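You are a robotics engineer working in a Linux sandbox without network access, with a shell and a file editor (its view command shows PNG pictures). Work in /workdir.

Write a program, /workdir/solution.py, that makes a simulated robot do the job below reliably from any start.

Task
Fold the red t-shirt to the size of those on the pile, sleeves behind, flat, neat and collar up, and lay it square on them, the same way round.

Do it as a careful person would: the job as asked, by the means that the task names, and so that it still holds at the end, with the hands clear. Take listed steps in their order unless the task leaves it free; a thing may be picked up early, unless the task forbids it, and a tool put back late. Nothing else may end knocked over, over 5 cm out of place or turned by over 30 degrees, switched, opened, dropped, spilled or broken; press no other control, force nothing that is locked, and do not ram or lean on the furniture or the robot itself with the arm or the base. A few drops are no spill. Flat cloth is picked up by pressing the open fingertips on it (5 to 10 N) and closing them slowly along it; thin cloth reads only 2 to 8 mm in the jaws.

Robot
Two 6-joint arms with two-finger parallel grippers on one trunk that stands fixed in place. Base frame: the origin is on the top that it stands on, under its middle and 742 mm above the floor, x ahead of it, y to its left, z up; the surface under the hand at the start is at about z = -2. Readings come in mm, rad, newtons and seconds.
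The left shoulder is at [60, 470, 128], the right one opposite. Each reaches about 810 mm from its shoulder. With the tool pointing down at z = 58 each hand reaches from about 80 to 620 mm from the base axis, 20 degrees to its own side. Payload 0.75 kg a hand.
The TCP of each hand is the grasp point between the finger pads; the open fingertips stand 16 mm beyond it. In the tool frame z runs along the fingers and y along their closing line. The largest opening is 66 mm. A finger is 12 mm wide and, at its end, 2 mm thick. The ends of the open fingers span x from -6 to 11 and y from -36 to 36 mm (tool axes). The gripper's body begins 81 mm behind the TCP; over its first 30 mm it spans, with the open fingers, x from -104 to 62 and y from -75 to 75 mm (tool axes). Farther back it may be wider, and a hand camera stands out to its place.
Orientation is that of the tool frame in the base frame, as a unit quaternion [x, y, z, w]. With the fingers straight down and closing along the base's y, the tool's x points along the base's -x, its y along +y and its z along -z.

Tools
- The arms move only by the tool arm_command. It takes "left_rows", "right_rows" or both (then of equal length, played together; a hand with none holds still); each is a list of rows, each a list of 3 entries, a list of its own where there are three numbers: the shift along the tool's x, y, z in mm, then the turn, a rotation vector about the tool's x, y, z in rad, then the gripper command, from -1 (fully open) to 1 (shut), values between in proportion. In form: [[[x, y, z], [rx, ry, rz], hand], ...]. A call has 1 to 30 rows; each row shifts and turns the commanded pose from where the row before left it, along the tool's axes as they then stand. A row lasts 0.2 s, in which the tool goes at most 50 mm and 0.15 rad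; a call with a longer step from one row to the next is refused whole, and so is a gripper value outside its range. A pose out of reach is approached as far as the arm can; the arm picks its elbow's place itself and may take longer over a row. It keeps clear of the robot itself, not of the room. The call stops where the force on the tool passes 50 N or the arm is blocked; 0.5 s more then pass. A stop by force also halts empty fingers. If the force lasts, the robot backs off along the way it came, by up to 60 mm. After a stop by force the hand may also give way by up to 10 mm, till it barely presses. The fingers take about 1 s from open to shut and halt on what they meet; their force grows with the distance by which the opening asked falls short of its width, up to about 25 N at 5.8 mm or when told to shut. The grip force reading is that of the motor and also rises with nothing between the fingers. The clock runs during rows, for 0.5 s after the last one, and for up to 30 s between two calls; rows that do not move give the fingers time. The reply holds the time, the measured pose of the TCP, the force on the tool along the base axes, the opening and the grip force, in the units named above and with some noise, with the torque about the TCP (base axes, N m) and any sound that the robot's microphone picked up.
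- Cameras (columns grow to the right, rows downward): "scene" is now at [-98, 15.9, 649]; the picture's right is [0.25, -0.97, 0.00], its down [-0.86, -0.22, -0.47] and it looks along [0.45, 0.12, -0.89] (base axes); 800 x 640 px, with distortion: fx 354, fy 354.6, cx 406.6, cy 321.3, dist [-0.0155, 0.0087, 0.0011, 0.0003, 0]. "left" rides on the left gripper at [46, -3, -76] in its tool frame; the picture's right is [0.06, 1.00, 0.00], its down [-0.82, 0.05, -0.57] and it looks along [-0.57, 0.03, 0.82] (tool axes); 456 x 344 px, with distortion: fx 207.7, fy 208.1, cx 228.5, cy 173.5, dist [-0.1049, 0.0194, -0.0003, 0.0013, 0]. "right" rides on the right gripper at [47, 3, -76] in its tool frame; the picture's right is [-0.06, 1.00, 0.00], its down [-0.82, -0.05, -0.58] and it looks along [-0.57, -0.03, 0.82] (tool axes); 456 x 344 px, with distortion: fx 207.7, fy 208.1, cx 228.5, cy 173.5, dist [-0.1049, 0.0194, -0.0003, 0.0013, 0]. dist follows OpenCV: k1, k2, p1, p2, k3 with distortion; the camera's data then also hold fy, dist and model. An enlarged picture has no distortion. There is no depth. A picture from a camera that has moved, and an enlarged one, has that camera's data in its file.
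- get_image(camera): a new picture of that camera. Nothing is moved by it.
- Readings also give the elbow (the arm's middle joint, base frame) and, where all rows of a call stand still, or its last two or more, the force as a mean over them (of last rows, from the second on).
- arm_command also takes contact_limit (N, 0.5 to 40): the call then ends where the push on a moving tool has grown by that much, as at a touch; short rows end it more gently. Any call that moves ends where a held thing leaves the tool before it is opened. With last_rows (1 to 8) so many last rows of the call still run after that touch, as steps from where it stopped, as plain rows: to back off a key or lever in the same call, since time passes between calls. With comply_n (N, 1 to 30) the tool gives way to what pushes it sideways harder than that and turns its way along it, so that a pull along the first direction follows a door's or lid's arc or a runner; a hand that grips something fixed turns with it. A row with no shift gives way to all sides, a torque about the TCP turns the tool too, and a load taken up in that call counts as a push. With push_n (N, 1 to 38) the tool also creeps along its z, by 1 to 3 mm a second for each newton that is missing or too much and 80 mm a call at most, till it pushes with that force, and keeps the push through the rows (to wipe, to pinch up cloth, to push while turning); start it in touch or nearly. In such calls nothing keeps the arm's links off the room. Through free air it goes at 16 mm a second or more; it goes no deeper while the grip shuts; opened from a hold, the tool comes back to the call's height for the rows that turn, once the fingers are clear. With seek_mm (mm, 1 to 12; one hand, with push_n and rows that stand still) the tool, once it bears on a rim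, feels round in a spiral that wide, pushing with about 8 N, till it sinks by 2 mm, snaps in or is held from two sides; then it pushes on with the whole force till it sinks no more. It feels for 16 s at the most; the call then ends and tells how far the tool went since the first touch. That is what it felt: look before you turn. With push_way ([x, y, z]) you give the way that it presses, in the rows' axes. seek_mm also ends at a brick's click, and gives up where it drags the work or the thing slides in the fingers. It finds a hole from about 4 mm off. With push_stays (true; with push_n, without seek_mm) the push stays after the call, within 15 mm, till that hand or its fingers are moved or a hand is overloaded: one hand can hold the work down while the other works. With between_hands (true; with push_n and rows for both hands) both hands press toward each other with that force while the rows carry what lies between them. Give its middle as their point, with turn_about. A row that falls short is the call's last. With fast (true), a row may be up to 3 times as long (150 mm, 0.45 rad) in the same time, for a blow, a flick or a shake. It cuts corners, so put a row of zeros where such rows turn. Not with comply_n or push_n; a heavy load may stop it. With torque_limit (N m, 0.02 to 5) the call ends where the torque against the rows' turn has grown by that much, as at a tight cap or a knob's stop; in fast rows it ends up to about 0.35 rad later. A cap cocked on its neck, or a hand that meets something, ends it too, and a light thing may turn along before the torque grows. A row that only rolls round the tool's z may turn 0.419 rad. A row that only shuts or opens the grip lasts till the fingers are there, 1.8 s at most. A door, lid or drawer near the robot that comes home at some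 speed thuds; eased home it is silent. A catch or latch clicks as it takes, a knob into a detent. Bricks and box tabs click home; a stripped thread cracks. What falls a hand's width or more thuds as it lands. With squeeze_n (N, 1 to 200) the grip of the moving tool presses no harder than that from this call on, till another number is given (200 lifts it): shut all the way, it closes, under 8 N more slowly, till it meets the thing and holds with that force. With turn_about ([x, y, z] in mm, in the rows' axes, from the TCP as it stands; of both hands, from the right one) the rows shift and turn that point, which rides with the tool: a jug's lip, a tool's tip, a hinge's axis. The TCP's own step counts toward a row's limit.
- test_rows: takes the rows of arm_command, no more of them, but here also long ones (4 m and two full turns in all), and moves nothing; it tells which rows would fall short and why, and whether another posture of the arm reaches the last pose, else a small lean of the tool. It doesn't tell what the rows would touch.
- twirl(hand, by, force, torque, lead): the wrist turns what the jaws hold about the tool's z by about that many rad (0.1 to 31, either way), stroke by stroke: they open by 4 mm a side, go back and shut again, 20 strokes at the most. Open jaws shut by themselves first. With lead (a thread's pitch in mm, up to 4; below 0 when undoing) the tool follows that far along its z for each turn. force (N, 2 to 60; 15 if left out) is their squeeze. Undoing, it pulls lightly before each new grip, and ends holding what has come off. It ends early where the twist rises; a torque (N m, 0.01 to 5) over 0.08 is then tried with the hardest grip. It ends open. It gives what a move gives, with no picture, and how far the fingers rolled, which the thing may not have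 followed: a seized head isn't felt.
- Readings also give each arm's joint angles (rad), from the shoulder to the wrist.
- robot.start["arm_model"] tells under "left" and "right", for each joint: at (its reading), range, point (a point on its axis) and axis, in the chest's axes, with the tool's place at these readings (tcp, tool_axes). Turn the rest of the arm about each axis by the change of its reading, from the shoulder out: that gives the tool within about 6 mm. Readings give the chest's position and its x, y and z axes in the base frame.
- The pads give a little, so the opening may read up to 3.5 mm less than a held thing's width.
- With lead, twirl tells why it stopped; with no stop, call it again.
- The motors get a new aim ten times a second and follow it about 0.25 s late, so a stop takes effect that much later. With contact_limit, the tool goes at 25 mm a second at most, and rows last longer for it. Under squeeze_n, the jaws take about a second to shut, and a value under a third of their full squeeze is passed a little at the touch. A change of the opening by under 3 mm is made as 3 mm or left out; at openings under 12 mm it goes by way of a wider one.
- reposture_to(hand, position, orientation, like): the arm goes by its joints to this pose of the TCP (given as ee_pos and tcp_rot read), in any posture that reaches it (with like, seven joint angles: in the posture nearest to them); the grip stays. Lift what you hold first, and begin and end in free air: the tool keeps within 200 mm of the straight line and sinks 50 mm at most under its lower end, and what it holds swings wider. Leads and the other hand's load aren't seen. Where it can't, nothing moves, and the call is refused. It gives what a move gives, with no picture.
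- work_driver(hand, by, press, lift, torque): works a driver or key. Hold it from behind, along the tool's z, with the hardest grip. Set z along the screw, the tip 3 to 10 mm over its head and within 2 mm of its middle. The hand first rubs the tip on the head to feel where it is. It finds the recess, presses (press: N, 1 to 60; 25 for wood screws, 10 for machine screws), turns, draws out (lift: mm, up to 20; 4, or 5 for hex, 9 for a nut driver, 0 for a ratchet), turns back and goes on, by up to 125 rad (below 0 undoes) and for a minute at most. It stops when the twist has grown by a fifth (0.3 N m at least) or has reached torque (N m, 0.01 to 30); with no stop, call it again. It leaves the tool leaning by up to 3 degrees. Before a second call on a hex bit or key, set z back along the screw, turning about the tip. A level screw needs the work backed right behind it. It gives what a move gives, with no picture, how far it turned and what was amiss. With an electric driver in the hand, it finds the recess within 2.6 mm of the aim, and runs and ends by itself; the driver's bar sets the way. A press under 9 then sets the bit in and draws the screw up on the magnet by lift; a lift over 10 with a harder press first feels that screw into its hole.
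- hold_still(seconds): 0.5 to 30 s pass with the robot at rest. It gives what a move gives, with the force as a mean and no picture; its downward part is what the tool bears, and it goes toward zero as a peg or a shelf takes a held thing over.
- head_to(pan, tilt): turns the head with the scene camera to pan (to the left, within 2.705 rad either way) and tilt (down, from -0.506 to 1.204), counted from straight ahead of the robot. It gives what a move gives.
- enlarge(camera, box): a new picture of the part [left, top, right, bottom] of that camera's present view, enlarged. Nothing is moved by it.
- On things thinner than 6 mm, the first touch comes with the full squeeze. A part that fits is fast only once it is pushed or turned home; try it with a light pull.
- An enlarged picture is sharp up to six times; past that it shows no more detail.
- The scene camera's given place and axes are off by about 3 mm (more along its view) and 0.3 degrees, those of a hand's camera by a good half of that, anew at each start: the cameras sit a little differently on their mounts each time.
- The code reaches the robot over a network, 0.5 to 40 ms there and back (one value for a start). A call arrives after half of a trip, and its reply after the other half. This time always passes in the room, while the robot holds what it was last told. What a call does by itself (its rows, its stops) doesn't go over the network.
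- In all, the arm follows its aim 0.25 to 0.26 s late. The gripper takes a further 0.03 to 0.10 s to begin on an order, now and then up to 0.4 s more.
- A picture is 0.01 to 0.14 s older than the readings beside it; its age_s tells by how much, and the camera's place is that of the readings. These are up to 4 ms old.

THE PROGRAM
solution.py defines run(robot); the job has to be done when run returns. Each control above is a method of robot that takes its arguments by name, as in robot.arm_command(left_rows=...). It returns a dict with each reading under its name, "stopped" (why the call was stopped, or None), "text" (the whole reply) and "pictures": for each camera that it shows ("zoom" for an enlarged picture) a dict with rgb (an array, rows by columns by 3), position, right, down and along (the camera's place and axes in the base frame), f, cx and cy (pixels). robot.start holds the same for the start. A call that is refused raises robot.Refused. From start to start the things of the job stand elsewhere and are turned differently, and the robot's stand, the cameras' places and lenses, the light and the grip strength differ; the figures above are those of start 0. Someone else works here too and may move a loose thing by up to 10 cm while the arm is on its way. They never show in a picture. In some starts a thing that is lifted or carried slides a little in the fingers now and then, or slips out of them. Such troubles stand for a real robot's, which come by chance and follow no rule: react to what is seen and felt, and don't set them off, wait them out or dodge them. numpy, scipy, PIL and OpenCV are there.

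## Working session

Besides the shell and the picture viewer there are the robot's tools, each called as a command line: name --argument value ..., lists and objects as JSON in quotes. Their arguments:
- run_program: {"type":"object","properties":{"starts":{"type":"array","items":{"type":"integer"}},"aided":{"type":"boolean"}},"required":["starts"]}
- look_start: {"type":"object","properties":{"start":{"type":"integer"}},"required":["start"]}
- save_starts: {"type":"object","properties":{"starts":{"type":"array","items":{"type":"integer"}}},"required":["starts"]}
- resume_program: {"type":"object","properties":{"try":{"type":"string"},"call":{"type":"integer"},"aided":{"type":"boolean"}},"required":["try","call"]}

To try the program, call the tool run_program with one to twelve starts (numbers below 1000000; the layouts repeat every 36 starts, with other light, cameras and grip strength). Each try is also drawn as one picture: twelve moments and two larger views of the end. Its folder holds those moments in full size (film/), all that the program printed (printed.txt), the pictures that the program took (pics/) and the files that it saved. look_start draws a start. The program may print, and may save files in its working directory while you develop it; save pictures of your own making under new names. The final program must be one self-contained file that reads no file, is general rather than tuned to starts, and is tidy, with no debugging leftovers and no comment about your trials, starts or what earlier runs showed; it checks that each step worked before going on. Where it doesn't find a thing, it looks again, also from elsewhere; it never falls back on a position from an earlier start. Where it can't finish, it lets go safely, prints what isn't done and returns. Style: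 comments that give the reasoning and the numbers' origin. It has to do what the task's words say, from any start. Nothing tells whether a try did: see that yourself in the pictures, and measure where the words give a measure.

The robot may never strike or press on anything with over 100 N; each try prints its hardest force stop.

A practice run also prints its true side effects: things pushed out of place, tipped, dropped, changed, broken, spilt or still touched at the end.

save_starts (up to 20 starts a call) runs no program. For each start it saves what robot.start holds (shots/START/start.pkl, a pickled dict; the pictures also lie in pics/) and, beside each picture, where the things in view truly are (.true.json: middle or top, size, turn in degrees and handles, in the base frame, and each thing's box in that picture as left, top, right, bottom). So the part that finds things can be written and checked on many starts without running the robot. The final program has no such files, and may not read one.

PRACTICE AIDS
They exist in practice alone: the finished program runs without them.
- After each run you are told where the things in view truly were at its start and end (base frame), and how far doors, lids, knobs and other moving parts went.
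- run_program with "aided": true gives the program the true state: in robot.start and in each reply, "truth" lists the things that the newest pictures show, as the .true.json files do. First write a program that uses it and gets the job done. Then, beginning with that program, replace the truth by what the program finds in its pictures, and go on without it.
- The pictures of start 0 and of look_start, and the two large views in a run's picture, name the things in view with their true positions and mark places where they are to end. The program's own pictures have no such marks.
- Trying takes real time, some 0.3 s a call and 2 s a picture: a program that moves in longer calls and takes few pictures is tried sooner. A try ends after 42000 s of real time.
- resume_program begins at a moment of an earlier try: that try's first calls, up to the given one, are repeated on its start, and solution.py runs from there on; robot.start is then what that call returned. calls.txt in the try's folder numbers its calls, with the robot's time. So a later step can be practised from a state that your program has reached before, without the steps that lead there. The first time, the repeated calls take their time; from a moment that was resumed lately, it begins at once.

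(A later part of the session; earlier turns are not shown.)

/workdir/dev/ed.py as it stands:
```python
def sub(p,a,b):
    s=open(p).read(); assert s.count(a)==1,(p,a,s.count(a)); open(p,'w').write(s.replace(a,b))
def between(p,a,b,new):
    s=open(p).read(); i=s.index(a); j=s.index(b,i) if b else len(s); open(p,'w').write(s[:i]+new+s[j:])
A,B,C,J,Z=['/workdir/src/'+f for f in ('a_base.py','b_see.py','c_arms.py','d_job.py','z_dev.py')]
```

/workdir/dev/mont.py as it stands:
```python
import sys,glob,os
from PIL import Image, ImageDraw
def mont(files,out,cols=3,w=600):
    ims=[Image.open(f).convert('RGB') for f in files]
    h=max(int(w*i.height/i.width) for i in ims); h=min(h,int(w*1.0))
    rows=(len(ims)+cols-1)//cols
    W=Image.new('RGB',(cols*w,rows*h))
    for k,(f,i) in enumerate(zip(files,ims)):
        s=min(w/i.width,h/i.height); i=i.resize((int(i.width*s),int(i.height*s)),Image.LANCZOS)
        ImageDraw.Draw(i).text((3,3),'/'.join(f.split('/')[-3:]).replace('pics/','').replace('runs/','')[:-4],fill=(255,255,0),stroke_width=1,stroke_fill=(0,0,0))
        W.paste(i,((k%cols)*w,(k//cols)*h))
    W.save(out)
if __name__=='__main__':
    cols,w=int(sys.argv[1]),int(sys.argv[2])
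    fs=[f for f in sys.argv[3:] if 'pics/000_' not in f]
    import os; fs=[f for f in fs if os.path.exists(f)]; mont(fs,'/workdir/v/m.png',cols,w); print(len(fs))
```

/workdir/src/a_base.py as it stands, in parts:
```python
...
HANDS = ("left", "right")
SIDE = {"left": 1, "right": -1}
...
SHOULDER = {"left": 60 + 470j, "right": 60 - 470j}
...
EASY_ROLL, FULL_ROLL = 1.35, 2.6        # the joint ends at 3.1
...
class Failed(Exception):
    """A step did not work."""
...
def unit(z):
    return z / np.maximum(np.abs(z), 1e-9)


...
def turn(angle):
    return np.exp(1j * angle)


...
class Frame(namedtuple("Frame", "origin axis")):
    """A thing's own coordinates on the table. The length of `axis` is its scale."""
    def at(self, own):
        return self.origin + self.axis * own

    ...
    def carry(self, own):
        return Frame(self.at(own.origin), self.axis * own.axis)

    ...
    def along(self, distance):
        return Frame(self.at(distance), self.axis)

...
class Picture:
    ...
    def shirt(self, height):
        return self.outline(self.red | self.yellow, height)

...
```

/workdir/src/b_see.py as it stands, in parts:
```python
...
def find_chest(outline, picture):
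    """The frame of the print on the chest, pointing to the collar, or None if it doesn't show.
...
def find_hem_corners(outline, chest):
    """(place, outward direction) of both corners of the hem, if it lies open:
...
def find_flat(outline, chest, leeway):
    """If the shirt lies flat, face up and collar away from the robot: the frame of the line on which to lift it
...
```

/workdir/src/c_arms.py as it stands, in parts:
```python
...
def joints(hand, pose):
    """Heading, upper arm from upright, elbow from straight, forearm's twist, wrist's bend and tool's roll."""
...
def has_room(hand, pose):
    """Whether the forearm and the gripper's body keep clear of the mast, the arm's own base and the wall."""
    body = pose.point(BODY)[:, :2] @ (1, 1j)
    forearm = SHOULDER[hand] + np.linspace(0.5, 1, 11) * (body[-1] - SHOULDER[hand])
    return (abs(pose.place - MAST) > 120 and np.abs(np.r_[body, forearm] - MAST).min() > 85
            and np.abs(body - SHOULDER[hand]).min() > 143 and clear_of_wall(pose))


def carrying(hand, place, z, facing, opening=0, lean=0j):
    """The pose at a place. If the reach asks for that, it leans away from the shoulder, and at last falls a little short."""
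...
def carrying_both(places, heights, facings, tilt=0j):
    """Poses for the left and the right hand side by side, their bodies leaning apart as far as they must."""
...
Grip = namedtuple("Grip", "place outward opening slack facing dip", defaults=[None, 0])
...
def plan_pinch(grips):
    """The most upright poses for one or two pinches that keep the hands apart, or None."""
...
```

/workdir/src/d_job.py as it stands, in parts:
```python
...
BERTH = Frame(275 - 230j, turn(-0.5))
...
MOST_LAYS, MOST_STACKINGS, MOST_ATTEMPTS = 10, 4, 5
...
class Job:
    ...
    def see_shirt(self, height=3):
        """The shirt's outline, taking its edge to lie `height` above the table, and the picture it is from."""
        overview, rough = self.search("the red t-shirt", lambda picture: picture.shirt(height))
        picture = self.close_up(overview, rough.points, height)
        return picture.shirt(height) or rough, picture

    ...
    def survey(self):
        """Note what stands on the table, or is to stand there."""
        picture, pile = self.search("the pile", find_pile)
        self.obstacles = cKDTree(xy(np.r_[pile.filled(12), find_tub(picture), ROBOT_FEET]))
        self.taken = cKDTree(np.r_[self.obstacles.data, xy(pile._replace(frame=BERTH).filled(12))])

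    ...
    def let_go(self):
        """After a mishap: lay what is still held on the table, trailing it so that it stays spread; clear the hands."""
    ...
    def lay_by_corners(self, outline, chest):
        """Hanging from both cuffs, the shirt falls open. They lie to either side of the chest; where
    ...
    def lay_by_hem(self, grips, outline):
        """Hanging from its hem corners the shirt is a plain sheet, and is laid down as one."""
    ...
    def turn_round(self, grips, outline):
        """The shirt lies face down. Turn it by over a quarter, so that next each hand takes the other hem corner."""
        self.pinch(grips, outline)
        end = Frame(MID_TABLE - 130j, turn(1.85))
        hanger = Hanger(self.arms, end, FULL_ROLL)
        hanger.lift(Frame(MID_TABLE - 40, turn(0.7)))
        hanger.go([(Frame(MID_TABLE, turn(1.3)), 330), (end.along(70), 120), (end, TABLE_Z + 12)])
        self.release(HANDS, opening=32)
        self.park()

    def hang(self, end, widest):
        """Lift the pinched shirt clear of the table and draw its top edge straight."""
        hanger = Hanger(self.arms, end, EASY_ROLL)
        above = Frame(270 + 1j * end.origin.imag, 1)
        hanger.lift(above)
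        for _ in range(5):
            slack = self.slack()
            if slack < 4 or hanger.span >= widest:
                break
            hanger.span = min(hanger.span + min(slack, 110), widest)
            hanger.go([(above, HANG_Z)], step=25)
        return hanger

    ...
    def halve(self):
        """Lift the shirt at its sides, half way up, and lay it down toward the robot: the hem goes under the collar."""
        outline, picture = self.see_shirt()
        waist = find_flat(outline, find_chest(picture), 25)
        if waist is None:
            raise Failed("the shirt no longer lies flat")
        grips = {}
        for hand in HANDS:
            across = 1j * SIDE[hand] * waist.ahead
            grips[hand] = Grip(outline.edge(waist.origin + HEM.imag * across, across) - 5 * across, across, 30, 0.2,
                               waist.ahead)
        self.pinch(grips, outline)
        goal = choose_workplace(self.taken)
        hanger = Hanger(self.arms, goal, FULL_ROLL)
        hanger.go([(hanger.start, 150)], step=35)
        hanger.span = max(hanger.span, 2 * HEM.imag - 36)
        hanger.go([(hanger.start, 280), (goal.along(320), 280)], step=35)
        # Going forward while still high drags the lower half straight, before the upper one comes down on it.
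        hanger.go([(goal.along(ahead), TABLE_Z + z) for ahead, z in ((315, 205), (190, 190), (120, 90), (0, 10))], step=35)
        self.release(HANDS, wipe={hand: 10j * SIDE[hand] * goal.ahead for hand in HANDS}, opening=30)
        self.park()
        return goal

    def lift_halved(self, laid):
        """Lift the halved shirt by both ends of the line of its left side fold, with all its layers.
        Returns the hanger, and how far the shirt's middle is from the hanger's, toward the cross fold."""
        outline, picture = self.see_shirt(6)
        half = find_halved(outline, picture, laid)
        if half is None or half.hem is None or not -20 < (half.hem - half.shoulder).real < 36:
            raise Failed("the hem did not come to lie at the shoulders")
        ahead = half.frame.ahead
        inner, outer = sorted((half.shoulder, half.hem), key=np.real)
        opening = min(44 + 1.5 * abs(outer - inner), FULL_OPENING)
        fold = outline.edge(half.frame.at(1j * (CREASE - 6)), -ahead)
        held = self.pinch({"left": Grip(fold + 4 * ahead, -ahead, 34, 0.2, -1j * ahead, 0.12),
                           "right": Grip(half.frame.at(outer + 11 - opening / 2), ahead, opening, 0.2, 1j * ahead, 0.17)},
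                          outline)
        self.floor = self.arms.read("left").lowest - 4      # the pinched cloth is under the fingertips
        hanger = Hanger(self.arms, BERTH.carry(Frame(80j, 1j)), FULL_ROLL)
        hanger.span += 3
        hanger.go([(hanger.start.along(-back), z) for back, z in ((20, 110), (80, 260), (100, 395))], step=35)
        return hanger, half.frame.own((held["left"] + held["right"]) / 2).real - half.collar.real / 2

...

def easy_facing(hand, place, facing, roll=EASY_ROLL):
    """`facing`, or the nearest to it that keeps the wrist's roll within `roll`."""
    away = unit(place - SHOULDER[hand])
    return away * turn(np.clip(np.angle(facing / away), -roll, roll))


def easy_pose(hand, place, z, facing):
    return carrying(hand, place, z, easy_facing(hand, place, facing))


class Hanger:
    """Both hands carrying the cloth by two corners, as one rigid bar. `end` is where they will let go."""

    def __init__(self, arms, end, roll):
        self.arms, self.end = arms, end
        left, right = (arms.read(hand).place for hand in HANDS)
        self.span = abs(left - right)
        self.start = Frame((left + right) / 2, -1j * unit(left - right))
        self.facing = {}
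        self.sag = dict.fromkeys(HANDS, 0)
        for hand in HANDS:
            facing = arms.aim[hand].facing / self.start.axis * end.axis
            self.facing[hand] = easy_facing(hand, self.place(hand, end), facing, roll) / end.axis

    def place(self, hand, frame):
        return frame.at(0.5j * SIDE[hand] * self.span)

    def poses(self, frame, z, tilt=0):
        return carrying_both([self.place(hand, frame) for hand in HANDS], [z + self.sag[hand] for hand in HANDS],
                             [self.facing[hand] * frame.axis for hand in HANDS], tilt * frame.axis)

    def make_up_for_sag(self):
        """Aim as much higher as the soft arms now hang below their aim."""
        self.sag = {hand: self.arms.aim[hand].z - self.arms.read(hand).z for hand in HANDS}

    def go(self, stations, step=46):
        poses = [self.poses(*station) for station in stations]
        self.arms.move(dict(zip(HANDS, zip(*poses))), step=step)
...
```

View /workdir/v/m.png

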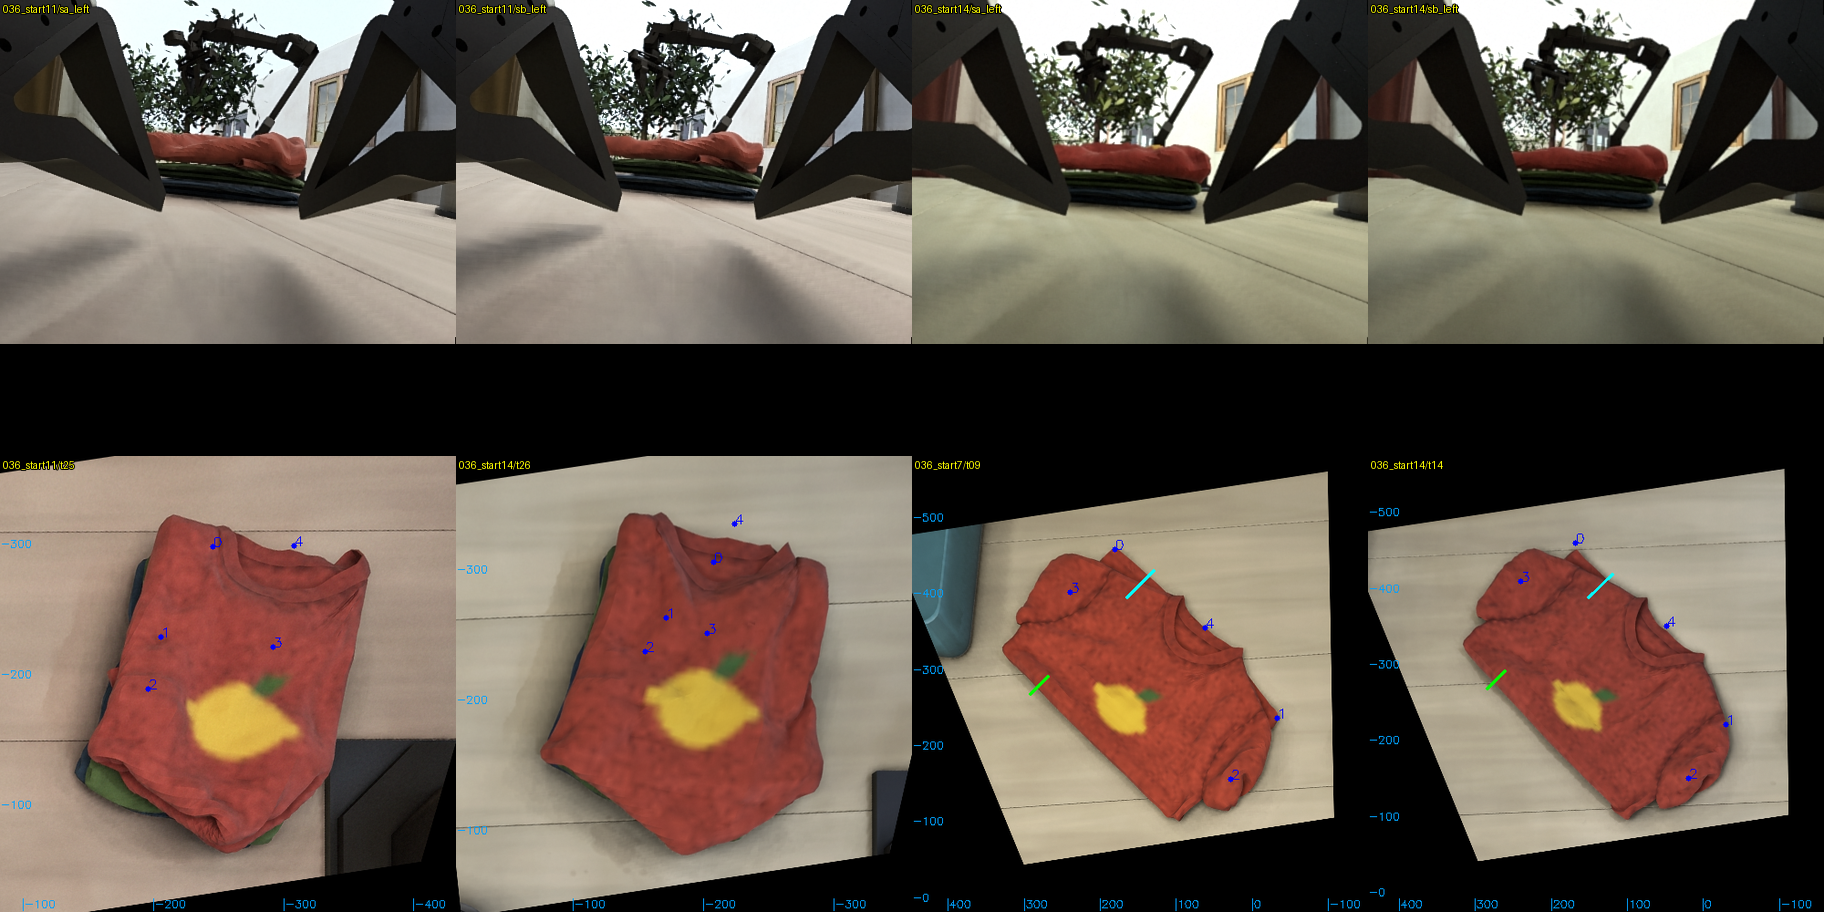

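```bash
cd /workdir && ls runs/036_start7/pics | tail -40 | tr '\n' ' '; for s in 1 2 7 10 11 14; do grep -B1 -A3 "^HANG" runs/036_start$s/log.txt | cut -c1-170; done; sed -n 1,5p runs/036_start7/calls.txt
```

```text
196_scene.json 196_scene.png 197_zoom.json 197_zoom.png 207_scene.json 207_scene.png 208_zoom.json 208_zoom.png 213_scene.json 213_scene.png 214_zoom.json 214_zoom.png 220_scene.json 220_scene.png 221_zoom.json 221_zoom.png 226_scene.json 226_scene.png 227_zoom.json 227_zoom.png 233_scene.json 233_scene.png 234_zoom.json 234_zoom.png 239_scene.json 239_scene.png 240_zoom.json 240_zoom.png 246_scene.json 246_scene.png 247_zoom.json 247_zoom.png 252_scene.json 252_scene.png 253_zoom.json 253_zoom.png 259_scene.json 259_scene.png 260_zoom.json 260_zoom.png #111 [1584 140.4] lift_halved/go n13 | l [201 200 392] F[-1  3 -5] o2.2 | r [333  78 379] F[ 0  1 -2] o2.8  
HANG ['(-98,92)392 o2.2', '(-102,-88)379 o2.8'] ['(-90,-91)348', '(-77,-35)137', '(-189,37)72', '(-44,-30)290', '(-151,-97)285']
PILE (279,-234) -21 211x172
#115 [1628 143.4] cross_pile/go n10 | l [221 -86 393] F[-1  8 -6] o2.2 | r [ 387 -152  393] F[3 3 1] o2.8  
#116 [1692 146.1] cross_pile/go n11 | l [ 143 -287  153] F[-2 10  0] o2.2 | r [ 311 -352  166] F[ 0 -1  2] o2.8  
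#207 [2216 261.2] lift_halved/go n13 | l [231 175 396] F[-3  5 -7] o3.6 | r [370  85 377] F[ 0  1 -3] o2.9  
HANG ['(-98,83)396 o3.6', '(-99,-83)377 o2.9'] ['(-90,-77)353', '(-107,-20)139', '(-139,91)73', '(-42,-31)307', '(-145,-68)271']
PILE (252,-237) -34 204x181
#211 [2260 263.7] cross_pile/go n9 | l [236 -84 396] F[-3  7 -6] o3.6 | r [ 373 -179  395] F[ 0  1 -4] o2.9  
#212 [2326 266.6] cross_pile/go n12 | l [ 114 -260  144] F[ 0 12 -1] o3.4 | r [ 251 -353  148] F[4 3 2] o2.9  
#152 [2396 194.7] lift_halved/go n13 | l [220 191 393] F[-1  4 -8] o3.6 | r [348  86 383] F[3 6 2] o3.6  
HANG ['(-98,84)393 o3.6', '(-99,-81)383 o3.6'] ['(-79,-93)382', '(-103,-27)129', '(-141,56)72', '(-55,-23)356', '(-135,-86)288']
PILE (256,-240) -20 219x175
#156 [2450 197.6] cross_pile/go n10 | l [200 -93 387] F[ 0  6 -5] o3.3 | r [ 355 -153  390] F[-1  0 -3] o3.6  
#157 [2501 199.3] cross_pile/go n5 | l [ 164 -190  312] F[-1  7 -2] o3.6 | r [ 320 -252  317] F[4 6 4] o3.6  
#140 [1954 176.6] lift_halved/go n13 | l [217 196 394] F[-2  4 -6] o3.2 | r [362  87 389] F[2 4 0] o2.4  
HANG ['(-100,92)394 o3.2', '(-98,-90)389 o2.4'] ['(-93,-91)339', '(-102,-46)132', '(-157,39)67', '(-67,-3)314', '(-139,-99)289']
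PILE (283,-231) -28 215x184
#144 [1991 179.4] cross_pile/go n10 | l [244 -78 393] F[-2  7 -7] o3.2 | r [ 404 -164  406] F[6 5 6] o2.4  
#145 [2043 182.4] cross_pile/go n12 | l [ 143 -265  138] F[-2 12 -2] o3.2 | r [ 297 -351  143] F[3 3 2] o2.4  
#260 [3593 332.5] lift_halved/go n13 | l [215 197 391] F[-2  3 -5] o3.2 | r [359  95 378] F[ 1  2 -2] o1.7  
HANG ['(-98,89)391 o3.2', '(-95,-87)378 o1.7'] ['(-96,-87)354', '(-94,-15)121', '(-151,60)71', '(-67,-8)282', '(-133,-88)282']
PILE (283,-244) -28 212x173
#264 [3623 335.3] cross_pile/go n10 | l [243 -89 388] F[-1  7 -5] o3.2 | r [ 398 -173  394] F[-2 -1 -5] o1.7  
#265 [3640 336.8] cross_pile/go n5 | l [ 193 -184  319] F[-2  6 -3] o3.2 | r [ 349 -266  322] F[6 5 5] o1.7  
#256 [3698 346.4] lift_halved/go n13 | l [221 191 393] F[-3  3 -5] o3.5 | r [346  75 385] F[4 8 3] o2.2  
HANG ['(-100,83)393 o3.5', '(-95,-87)385 o2.2'] ['(-85,-72)317', '(-47,-21)152', '(-130,19)67', '(-44,0)260', '(-120,-91)300']
PILE (260,-237) -28 213x174
#260 [3729 349.1] cross_pile/go n10 | l [227 -86 391] F[-2  8 -5] o3.5 | r [ 379 -167  396] F[-1  1 -4] o1.9  
#261 [3773 352.0] cross_pile/go n12 | l [ 123 -274  131] F[-1 10  0] o3.5 | r [ 275 -357  146] F[4 3 1] o1.9  
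1 1.0 s hold_still
2 4.2 s arm_command
3 5.3 s head_to
4 5.3 s get_image
5 5.3 s enlarge
```

```bash
cd /workdir && python3 dev/mont.py 3 640 runs/036_start1/pics/112_scene.png runs/036_start2/pics/208_scene.png runs/036_start7/pics/153_scene.png runs/036_start10/pics/141_scene.png runs/036_start11/pics/261_scene.png runs/036_start14/pics/257_scene.png
```

```text
Traceback (most recent call last):
  File "/workdir/dev/mont.py", line 16, in <module>
    import os; fs=[f for f in fs if os.path.exists(f)]; mont(fs,'/workdir/v/m.png',cols,w); print(len(fs))
                                                        ~~~~^^^^^^^^^^^^^^^^^^^^^^^^^^^^^^
  File "/workdir/dev/mont.py", line 5, in mont
    h=max(int(w*i.height/i.width) for i in ims); h=min(h,int(w*1.0))
ValueError: max() iterable argument is empty
```

View /workdir/v/m.png

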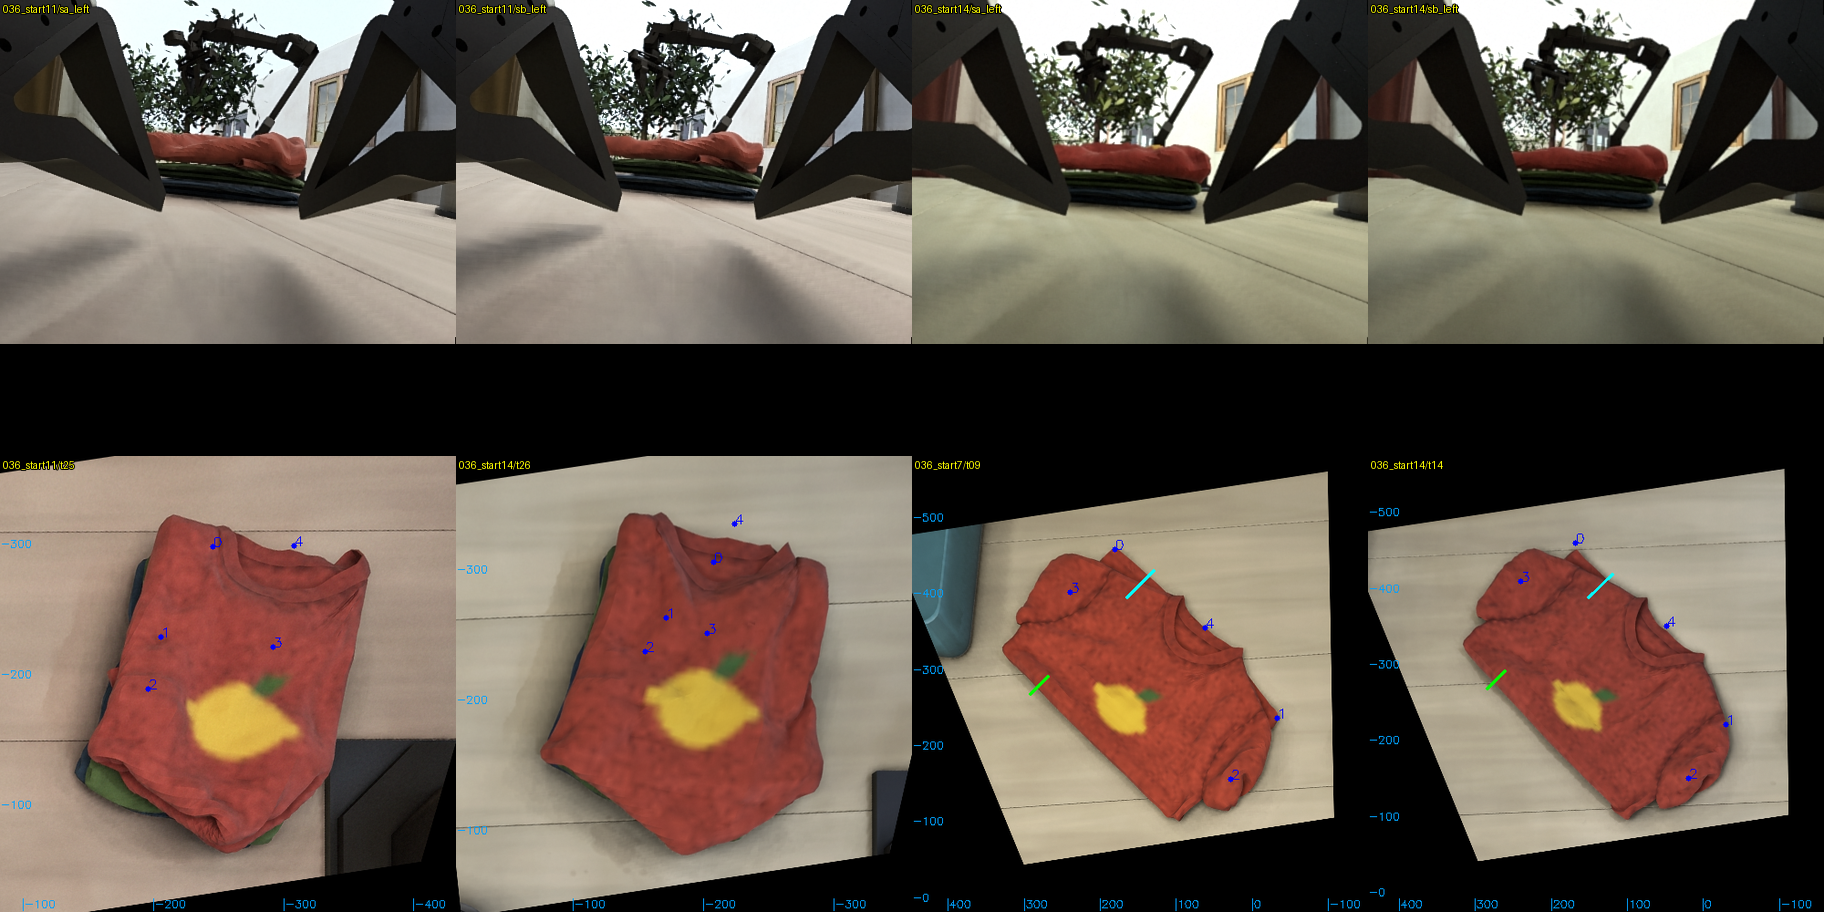

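```bash
cd /workdir && F=""; for p in 1:111 2:207 7:152 10:140 11:260 14:256; do s=${p%:*}; n=${p#*:}; f=$(ls runs/036_start$s/pics/*_scene.png | awk -F/ -v n=$n '{k=$NF+0; if(k>=n-2 && k<=n+4) print}' | head -1); echo $s $f $(ls runs/036_start$s/pics | head -1) $(ls runs/036_start$s/pics | wc -l); F="$F $f"; done; python3 dev/mont.py 3 640 $F
```

```text
1 runs/036_start1/pics/111_scene.png 000_left.json 174
2 000_left.json 234
7 000_left.json 192
10 000_left.json 182
11 000_left.json 298
14 000_left.json 300
1
```

```bash
cd /workdir && ls runs/036_start7/pics/*.png | sed 's/.*\///; s/.png//' | tr '\n' ' '; sed -n 148,162p runs/036_start7/calls.txt
```

```text
000_left 000_right 000_scene 005_scene 006_zoom 007_scene 008_zoom 011_scene 018_scene 019_zoom 020_scene 021_zoom 023_scene 031_scene 032_zoom 033_scene 034_zoom 035_scene 038_left 039_right 044_left 045_right 048_left 049_right 054_scene 056_scene 062_scene 063_zoom 064_scene 066_left 067_right 073_left 074_right 077_left 082_scene 088_scene 089_zoom 090_scene 092_left 093_right 099_left 100_right 105_scene 107_scene 109_scene 114_scene 115_zoom 116_scene 118_left 119_right 125_left 126_right 131_scene 136_scene 137_zoom 138_scene 139_scene 140_scene 141_zoom 143_left 144_right 150_left 151_right 153_left 161_scene 162_zoom 164_left 165_right 171_left 172_right 174_right 177_scene 178_scene 179_zoom 187_scene 188_zoom 196_scene 197_zoom 207_scene 208_zoom 213_scene 214_zoom 220_scene 221_zoom 226_scene 227_zoom 233_scene 234_zoom 239_scene 240_zoom 246_scene 247_zoom 252_scene 253_zoom 259_scene 260_zoom 148 187.6 s get_image
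149 189.3 s arm_command
150 189.4 s get_image
151 191.3 s arm_command
152 194.7 s arm_command
153 194.7 s get_image
154 194.8 s get_image
155 194.8 s enlarge
156 197.6 s arm_command
157 199.3 s arm_command
158 201.2 s arm_command
159 202.5 s arm_command
160 203.9 s arm_command
161 205.1 s arm_command
162 205.1 s get_image
```

```bash
cd /workdir && cat > dev/pic.py <<'E'
"""pic.py RUNDIR CALL... : file names of the pictures taken by these calls"""
import sys,glob
d=sys.argv[1]; calls=[int(l.split()[0]) for l in open(d+'/calls.txt') if 'get_image' in l or 'enlarge' in l]
fs=sorted((f for f in glob.glob(d+'/pics/*.png') if '/000_' not in f),key=lambda f:int(f.split('/')[-1].split('_')[0]))
print(*[fs[calls.index(int(c))] for c in sys.argv[2:]])
E
F=""; for p in 1:112 2:208 7:153 10:141 11:261 14:257; do F="$F $(python3 dev/pic.py runs/036_start${p%:*} ${p#*:})"; done; python3 dev/mont.py 3 640 $F
```

```text
6
```

View /workdir/v/m.png

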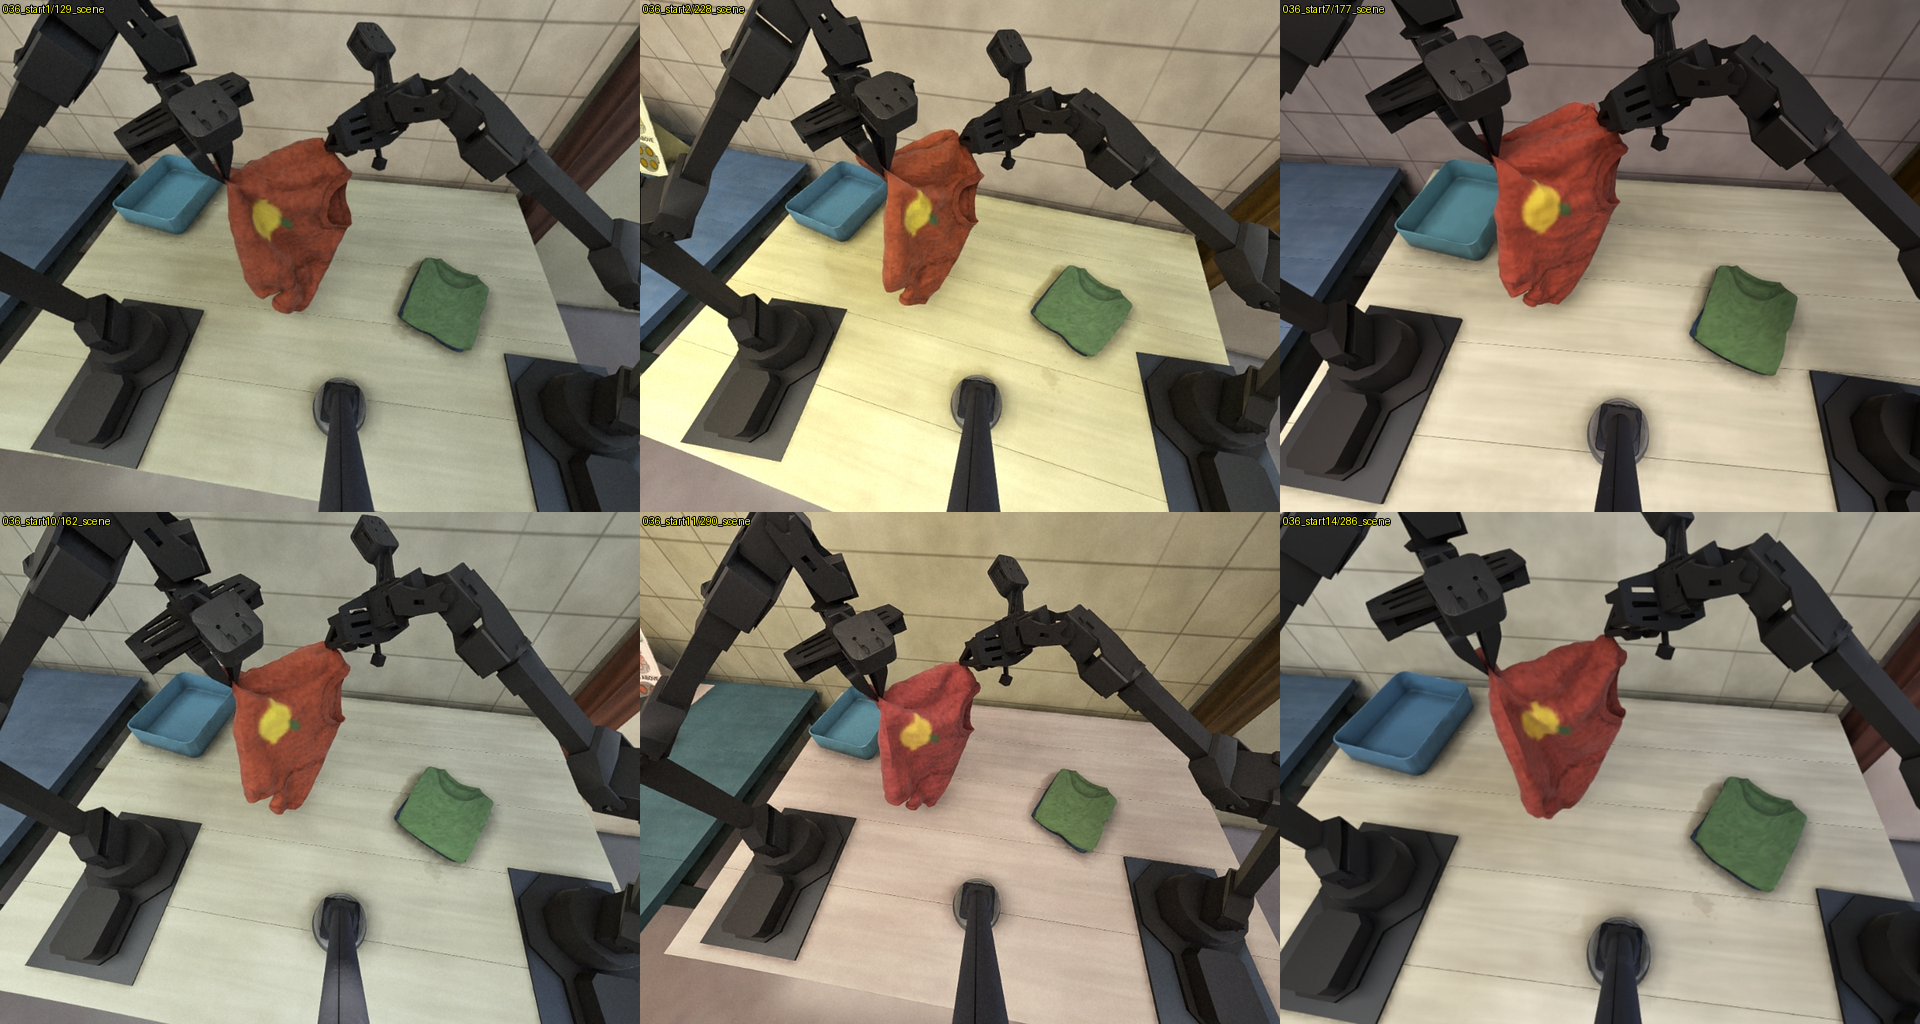

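```bash
cd /workdir && grep -E "^(PILE|PUSH)" runs/036_start2/log.txt | head -14; for s in 1 4 5 7 9 10 11 12 14 15 31; do echo "== $s" $(awk '/^DO/{exit} /^(PILE|PUSH)/{print $1=="PILE" ? $2 $3 : "[" $2 "]"}' runs/036_start$s/log.txt); done; for s in 11 14; do sed -n '/^DO return_pile/,$p' runs/036_start$s/log.txt | grep -E "^(PILE|PUSH)"; done; cat runs/036_start2/printed.txt | tail -12 | cut -c1-300
```

```text
PILE (178,-222) -28 213x178 g(182,-225)
PUSH (43,-187)->(171,-222) f -28> -29 l0.55
PILE (248,-238) -31 207x179 g(251,-241) b(258,-238)
PUSH (116,-199)->(175,-216) f -31> -34 l0.55
PILE (252,-238) -32 205x180 g(254,-241) b(262,-238)
PUSH (120,-199)->(174,-218) f -32> -34 l0.55
PILE (252,-238) -33 206x180 g(254,-240) b(262,-238)
PUSH (120,-197)->(173,-220) f -33> -34 l0.55
PILE (252,-238) -33 205x180 g(254,-240) b(262,-238)
PUSH (120,-198)->(173,-221) f -33> -34 l0.55
PILE (253,-238) -34 205x180 g(255,-240) b(262,-238)
PUSH (121,-196)->(173,-221) f -34> -34 l0.55
PILE (253,-238) -34 205x180 g(255,-240) b(262,-238)
PILE (252,-237) -34 204x181
== 1 (169,-260)-19 [(30,-245)->(183,-256)] (273,-270)-24 [(260,-396)->(281,-317)] (279,-234)-21
== 4 (325,-268)-8 [(457,-323)->(335,-319)] (263,-244)-22
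== 5 (452,-408)-42 [(516,-304)->(460,-387)] (421,-455)-42 [(503,-575)->(337,-315)] (282,-238)-31
== 7 (298,-288)41 [(342,-409)->(206,-266)] (257,-199)-6 [(289,-84)->(311,-168)] (255,-240)-20
== 9 (382,-199)25 [(374,-71)->(466,-248)] (393,-295)-27 [(516,-361)->(359,-280)] (269,-225)-28
== 10 (362,-229)19 [(357,-103)->(435,-224)] (384,-301)-17 [(510,-371)->(348,-303)] (283,-231)-28
== 11 (198,-255)-20 [(60,-236)->(199,-244)] (276,-264)-30 [(248,-387)->(277,-327)] (283,-244)-28
== 12 (371,-256)20 [(377,-380)->(337,-304)] (360,-228)9 [(501,-229)->(349,-297)] (273,-225)-21
== 14 (232,-188)-14 [(110,-120)->(216,-143)] (273,-207)-24 [(335,-103)->(314,-169)] (260,-237)-28
== 15 (213,-266)-10 [(73,-255)->(186,-257)] (272,-266)-12 [(257,-388)->(248,-298)] (273,-225)-19
== 31 (339,-536)-29
PILE (282,-242) -29 214x173 g(287,-247) b(294,-246)
PUSH (404,-306)->(308,-245) f 151> 155 l0.55
PILE (219,-207) -25 214x173
PUSH (262,-98)->(217,-183) f  65>  70 l0.55
PILE (195,-260) -18 214x173 g(198,-263) b(204,-261)
PILE (260,-236) -29 214x174 g(270,-243) b(277,-241)
PUSH (370,-320)->(314,-241) f 151> 166 l0.55
PILE (220,-192) -19 214x174
```

```bash
cd /workdir && python3 - <<'E'
exec(open('dev/ed.py').read())
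between(J,'def easy_facing','    def make_up_for_sag','''def easy_pose(hand, place, z, facing):
    """The carrying pose that comes as near to `facing` as it can with little roll of the wrist."""
    away = unit(place - SHOULDER[hand])
    return carrying(hand, place, z, away * turn(np.clip(np.angle(facing / away), -EASY_ROLL, EASY_ROLL)))


class Hanger:
    """Both hands carrying the cloth as one rigid bar. They turn with it, till their wrists have rolled by `most_roll`."""

    def __init__(self, arms, most_roll):
        self.arms, self.most_roll = arms, most_roll
        left, right = (arms.read(hand).place for hand in HANDS)
        self.span = abs(left - right)
        self.start = Frame((left + right) / 2, -1j * unit(left - right))
        self.pinched = dict(arms.aim)
        self.sag = dict.fromkeys(HANDS, 0)

    def place(self, hand, frame):
        return frame.at(0.5j * SIDE[hand] * self.span)

    def facing(self, hand, frame):
        pinched = self.pinched[hand]
        before, away = (unit(place - SHOULDER[hand]) for place in (pinched.place, self.place(hand, frame)))
        roll = np.angle([pinched.facing / before, frame.axis / self.start.axis, before / away]).sum()
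        return away * turn(np.clip(roll, -self.most_roll, self.most_roll))

    def poses(self, frame, z, tilt=0):
        return carrying_both([self.place(hand, frame) for hand in HANDS], [z + self.sag[hand] for hand in HANDS],
                             [self.facing(hand, frame) for hand in HANDS], tilt * frame.axis)

''')
sub(J,'''    def hang(self, end, widest):
        """Lift the pinched shirt clear of the table and draw its top edge straight."""
        hanger = Hanger(self.arms, end, EASY_ROLL)''','''    def hang(self, end, widest):
        """Lift the pinched shirt clear of the table and draw its top edge straight."""
        hanger = Hanger(self.arms, EASY_ROLL)''')
sub(J,'Hanger(self.arms, goal, FULL_ROLL)','Hanger(self.arms, FULL_ROLL)')
sub(J,'Hanger(self.arms, end, FULL_ROLL)','Hanger(self.arms, FULL_ROLL)')
sub(J,'Hanger(self.arms, BERTH.carry(Frame(80j, 1j)), FULL_ROLL)','Hanger(self.arms, FULL_ROLL)')
E
cat > /tmp/k.py <<'E'
import glob
exec(''.join(open(f).read() for f in sorted(glob.glob('/workdir/src/[a-y]_*.py'))))
class FA:
    def __init__(s,p): s.aim=p
    def read(s,h): return s.aim[h]
def show(h,st):
    for f,z,*t in st:
        try:
            P=h.poses(f,z,*t); print(f'{f.origin:.0f} {np.angle(f.axis):.2f} {z}',*[f'| {p.place:.0f} short {abs(p.place-h.place(k,f)):.0f} lean {p.lean:.2f} room {has_room(k,p)} j{np.round(joints(k,p),1)}' for k,p in zip(HANDS,P)])
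        except Failed as e: print(f,z,e)
if __name__=='__main__':
    p=plan_pinch({'left':Grip(138+275j,turn(2.2),32,.7),'right':Grip(110-18j,turn(-2.46),32,.7)})
    h=Hanger(FA(p),EASY_ROLL); end=Frame(310+10j,turn(1.8))
    show(h,[(h.start,130),(Frame(280+110j,turn(.6)),470),(Frame(290+110j,turn(1.2)),380),(Frame(290+100j,turn(1.6)),200),(end.along(70),80),(end,8)])
E
python3 /tmp/k.py
```

```text
122+129j -0.09 130 | 136+274j short 0 lean 0.00 room True j[-1.2 -0.3  2.1 -0.   1.3  1.3] | 108-16j short 0 lean 0.00 room True j[ 1.5  0.5  1.2 -0.   1.4 -0.8]
280+110j 0.60 470 | 198+230j short 0 lean 0.40 room True j[-1.   0.   0.7 -0.   2.1  0.8] | 362-10j short 0 lean 1.00 room True j[ 1.   0.4  0.5 -0.   1.2 -1.4]
290+110j 1.20 380 | 154+163j short 0 lean 0.10 room True j[-1.3  0.2  0.8 -0.   2.1 -0.1] | 426+57j short 0 lean 1.00 room True j[ 1.   0.7  0.5  0.   1.  -1.4]
290+100j 1.60 200 | 145+96j short 0 lean 0.00 room True j[-1.3  0.3  1.3 -0.   1.5 -0.5] | 435+104j short 0 lean 0.75 room True j[ 1.   0.9  0.5 -0.   1.  -1.4]
294+78j 1.80 80 | 152+45j short 0 lean 0.00 room True j[-1.4  0.5  1.4 -0.   1.2 -0.7] | 436+111j short 0 lean 0.60 room True j[ 1.   1.1  0.5 -0.   0.9 -1.4]
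310+10j 1.80 8 | 168-23j short 0 lean 0.00 room True j[-1.4  0.8  1.1 -0.   1.2 -0.7] | 452+43j short 0 lean 0.30 room True j[ 0.9  1.2  0.5 -0.   1.2 -1.4]
```

```bash
cd /workdir && python3 - <<'E'
exec(open('dev/ed.py').read())
between(J,'        last = None\n        for count in range(MOST_LAYS):','    def lay_by_corners','''        by_hem = False
        for count in range(MOST_LAYS):
            outline, picture = self.see_shirt()
            chest = find_chest(outline, picture)
            if find_flat(outline, chest, 10 + count):
                return
            self.survey()
            corners = find_hem_corners(outline, chest)
            grips = corners and hem_grips(corners)
            in_vain = grips and by_hem and self.just_held(corners)
            by_hem = grips and plan_pinch(grips) and not (in_vain and chest)
            try:
                if not by_hem:
                    self.lay_by_corners(picture.shirt(7) or outline, chest)
                elif in_vain:
                    self.turn_over(grips, outline)
                else:
                    self.lay_by_hem(grips, outline)
            except Failed as trouble:
                print(f"Trying again: {trouble}.")
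                self.let_go()
                self.tried = [grip.place for grip in self.grips.values()]
        raise Failed("the shirt would not lie flat")

    def just_held(self, corners):
        """Whether these are the corners that the hands last laid down."""
        return len(self.laid_at) and all(np.abs(self.laid_at - corner[0]).min() < 70 for corner in corners)

''')
E
grep -n "laid_at" src/*.py
```

```text
src/d_job.py:161:        self.laid_at = []       # where the hands last let go of the hanging shirt
src/d_job.py:352:        return len(self.laid_at) and all(np.abs(self.laid_at - corner[0]).min() < 70 for corner in corners)
src/d_job.py:359:            again = len(self.laid_at) and all(np.abs(self.laid_at - corner).min() < 70 for corner in (a, b))
src/d_job.py:382:        self.laid_at = np.array([self.arms.aim[hand].place for hand in HANDS])
src/d_job.py:400:        self.laid_at = np.array([self.arms.aim[hand].place for hand in HANDS])
```

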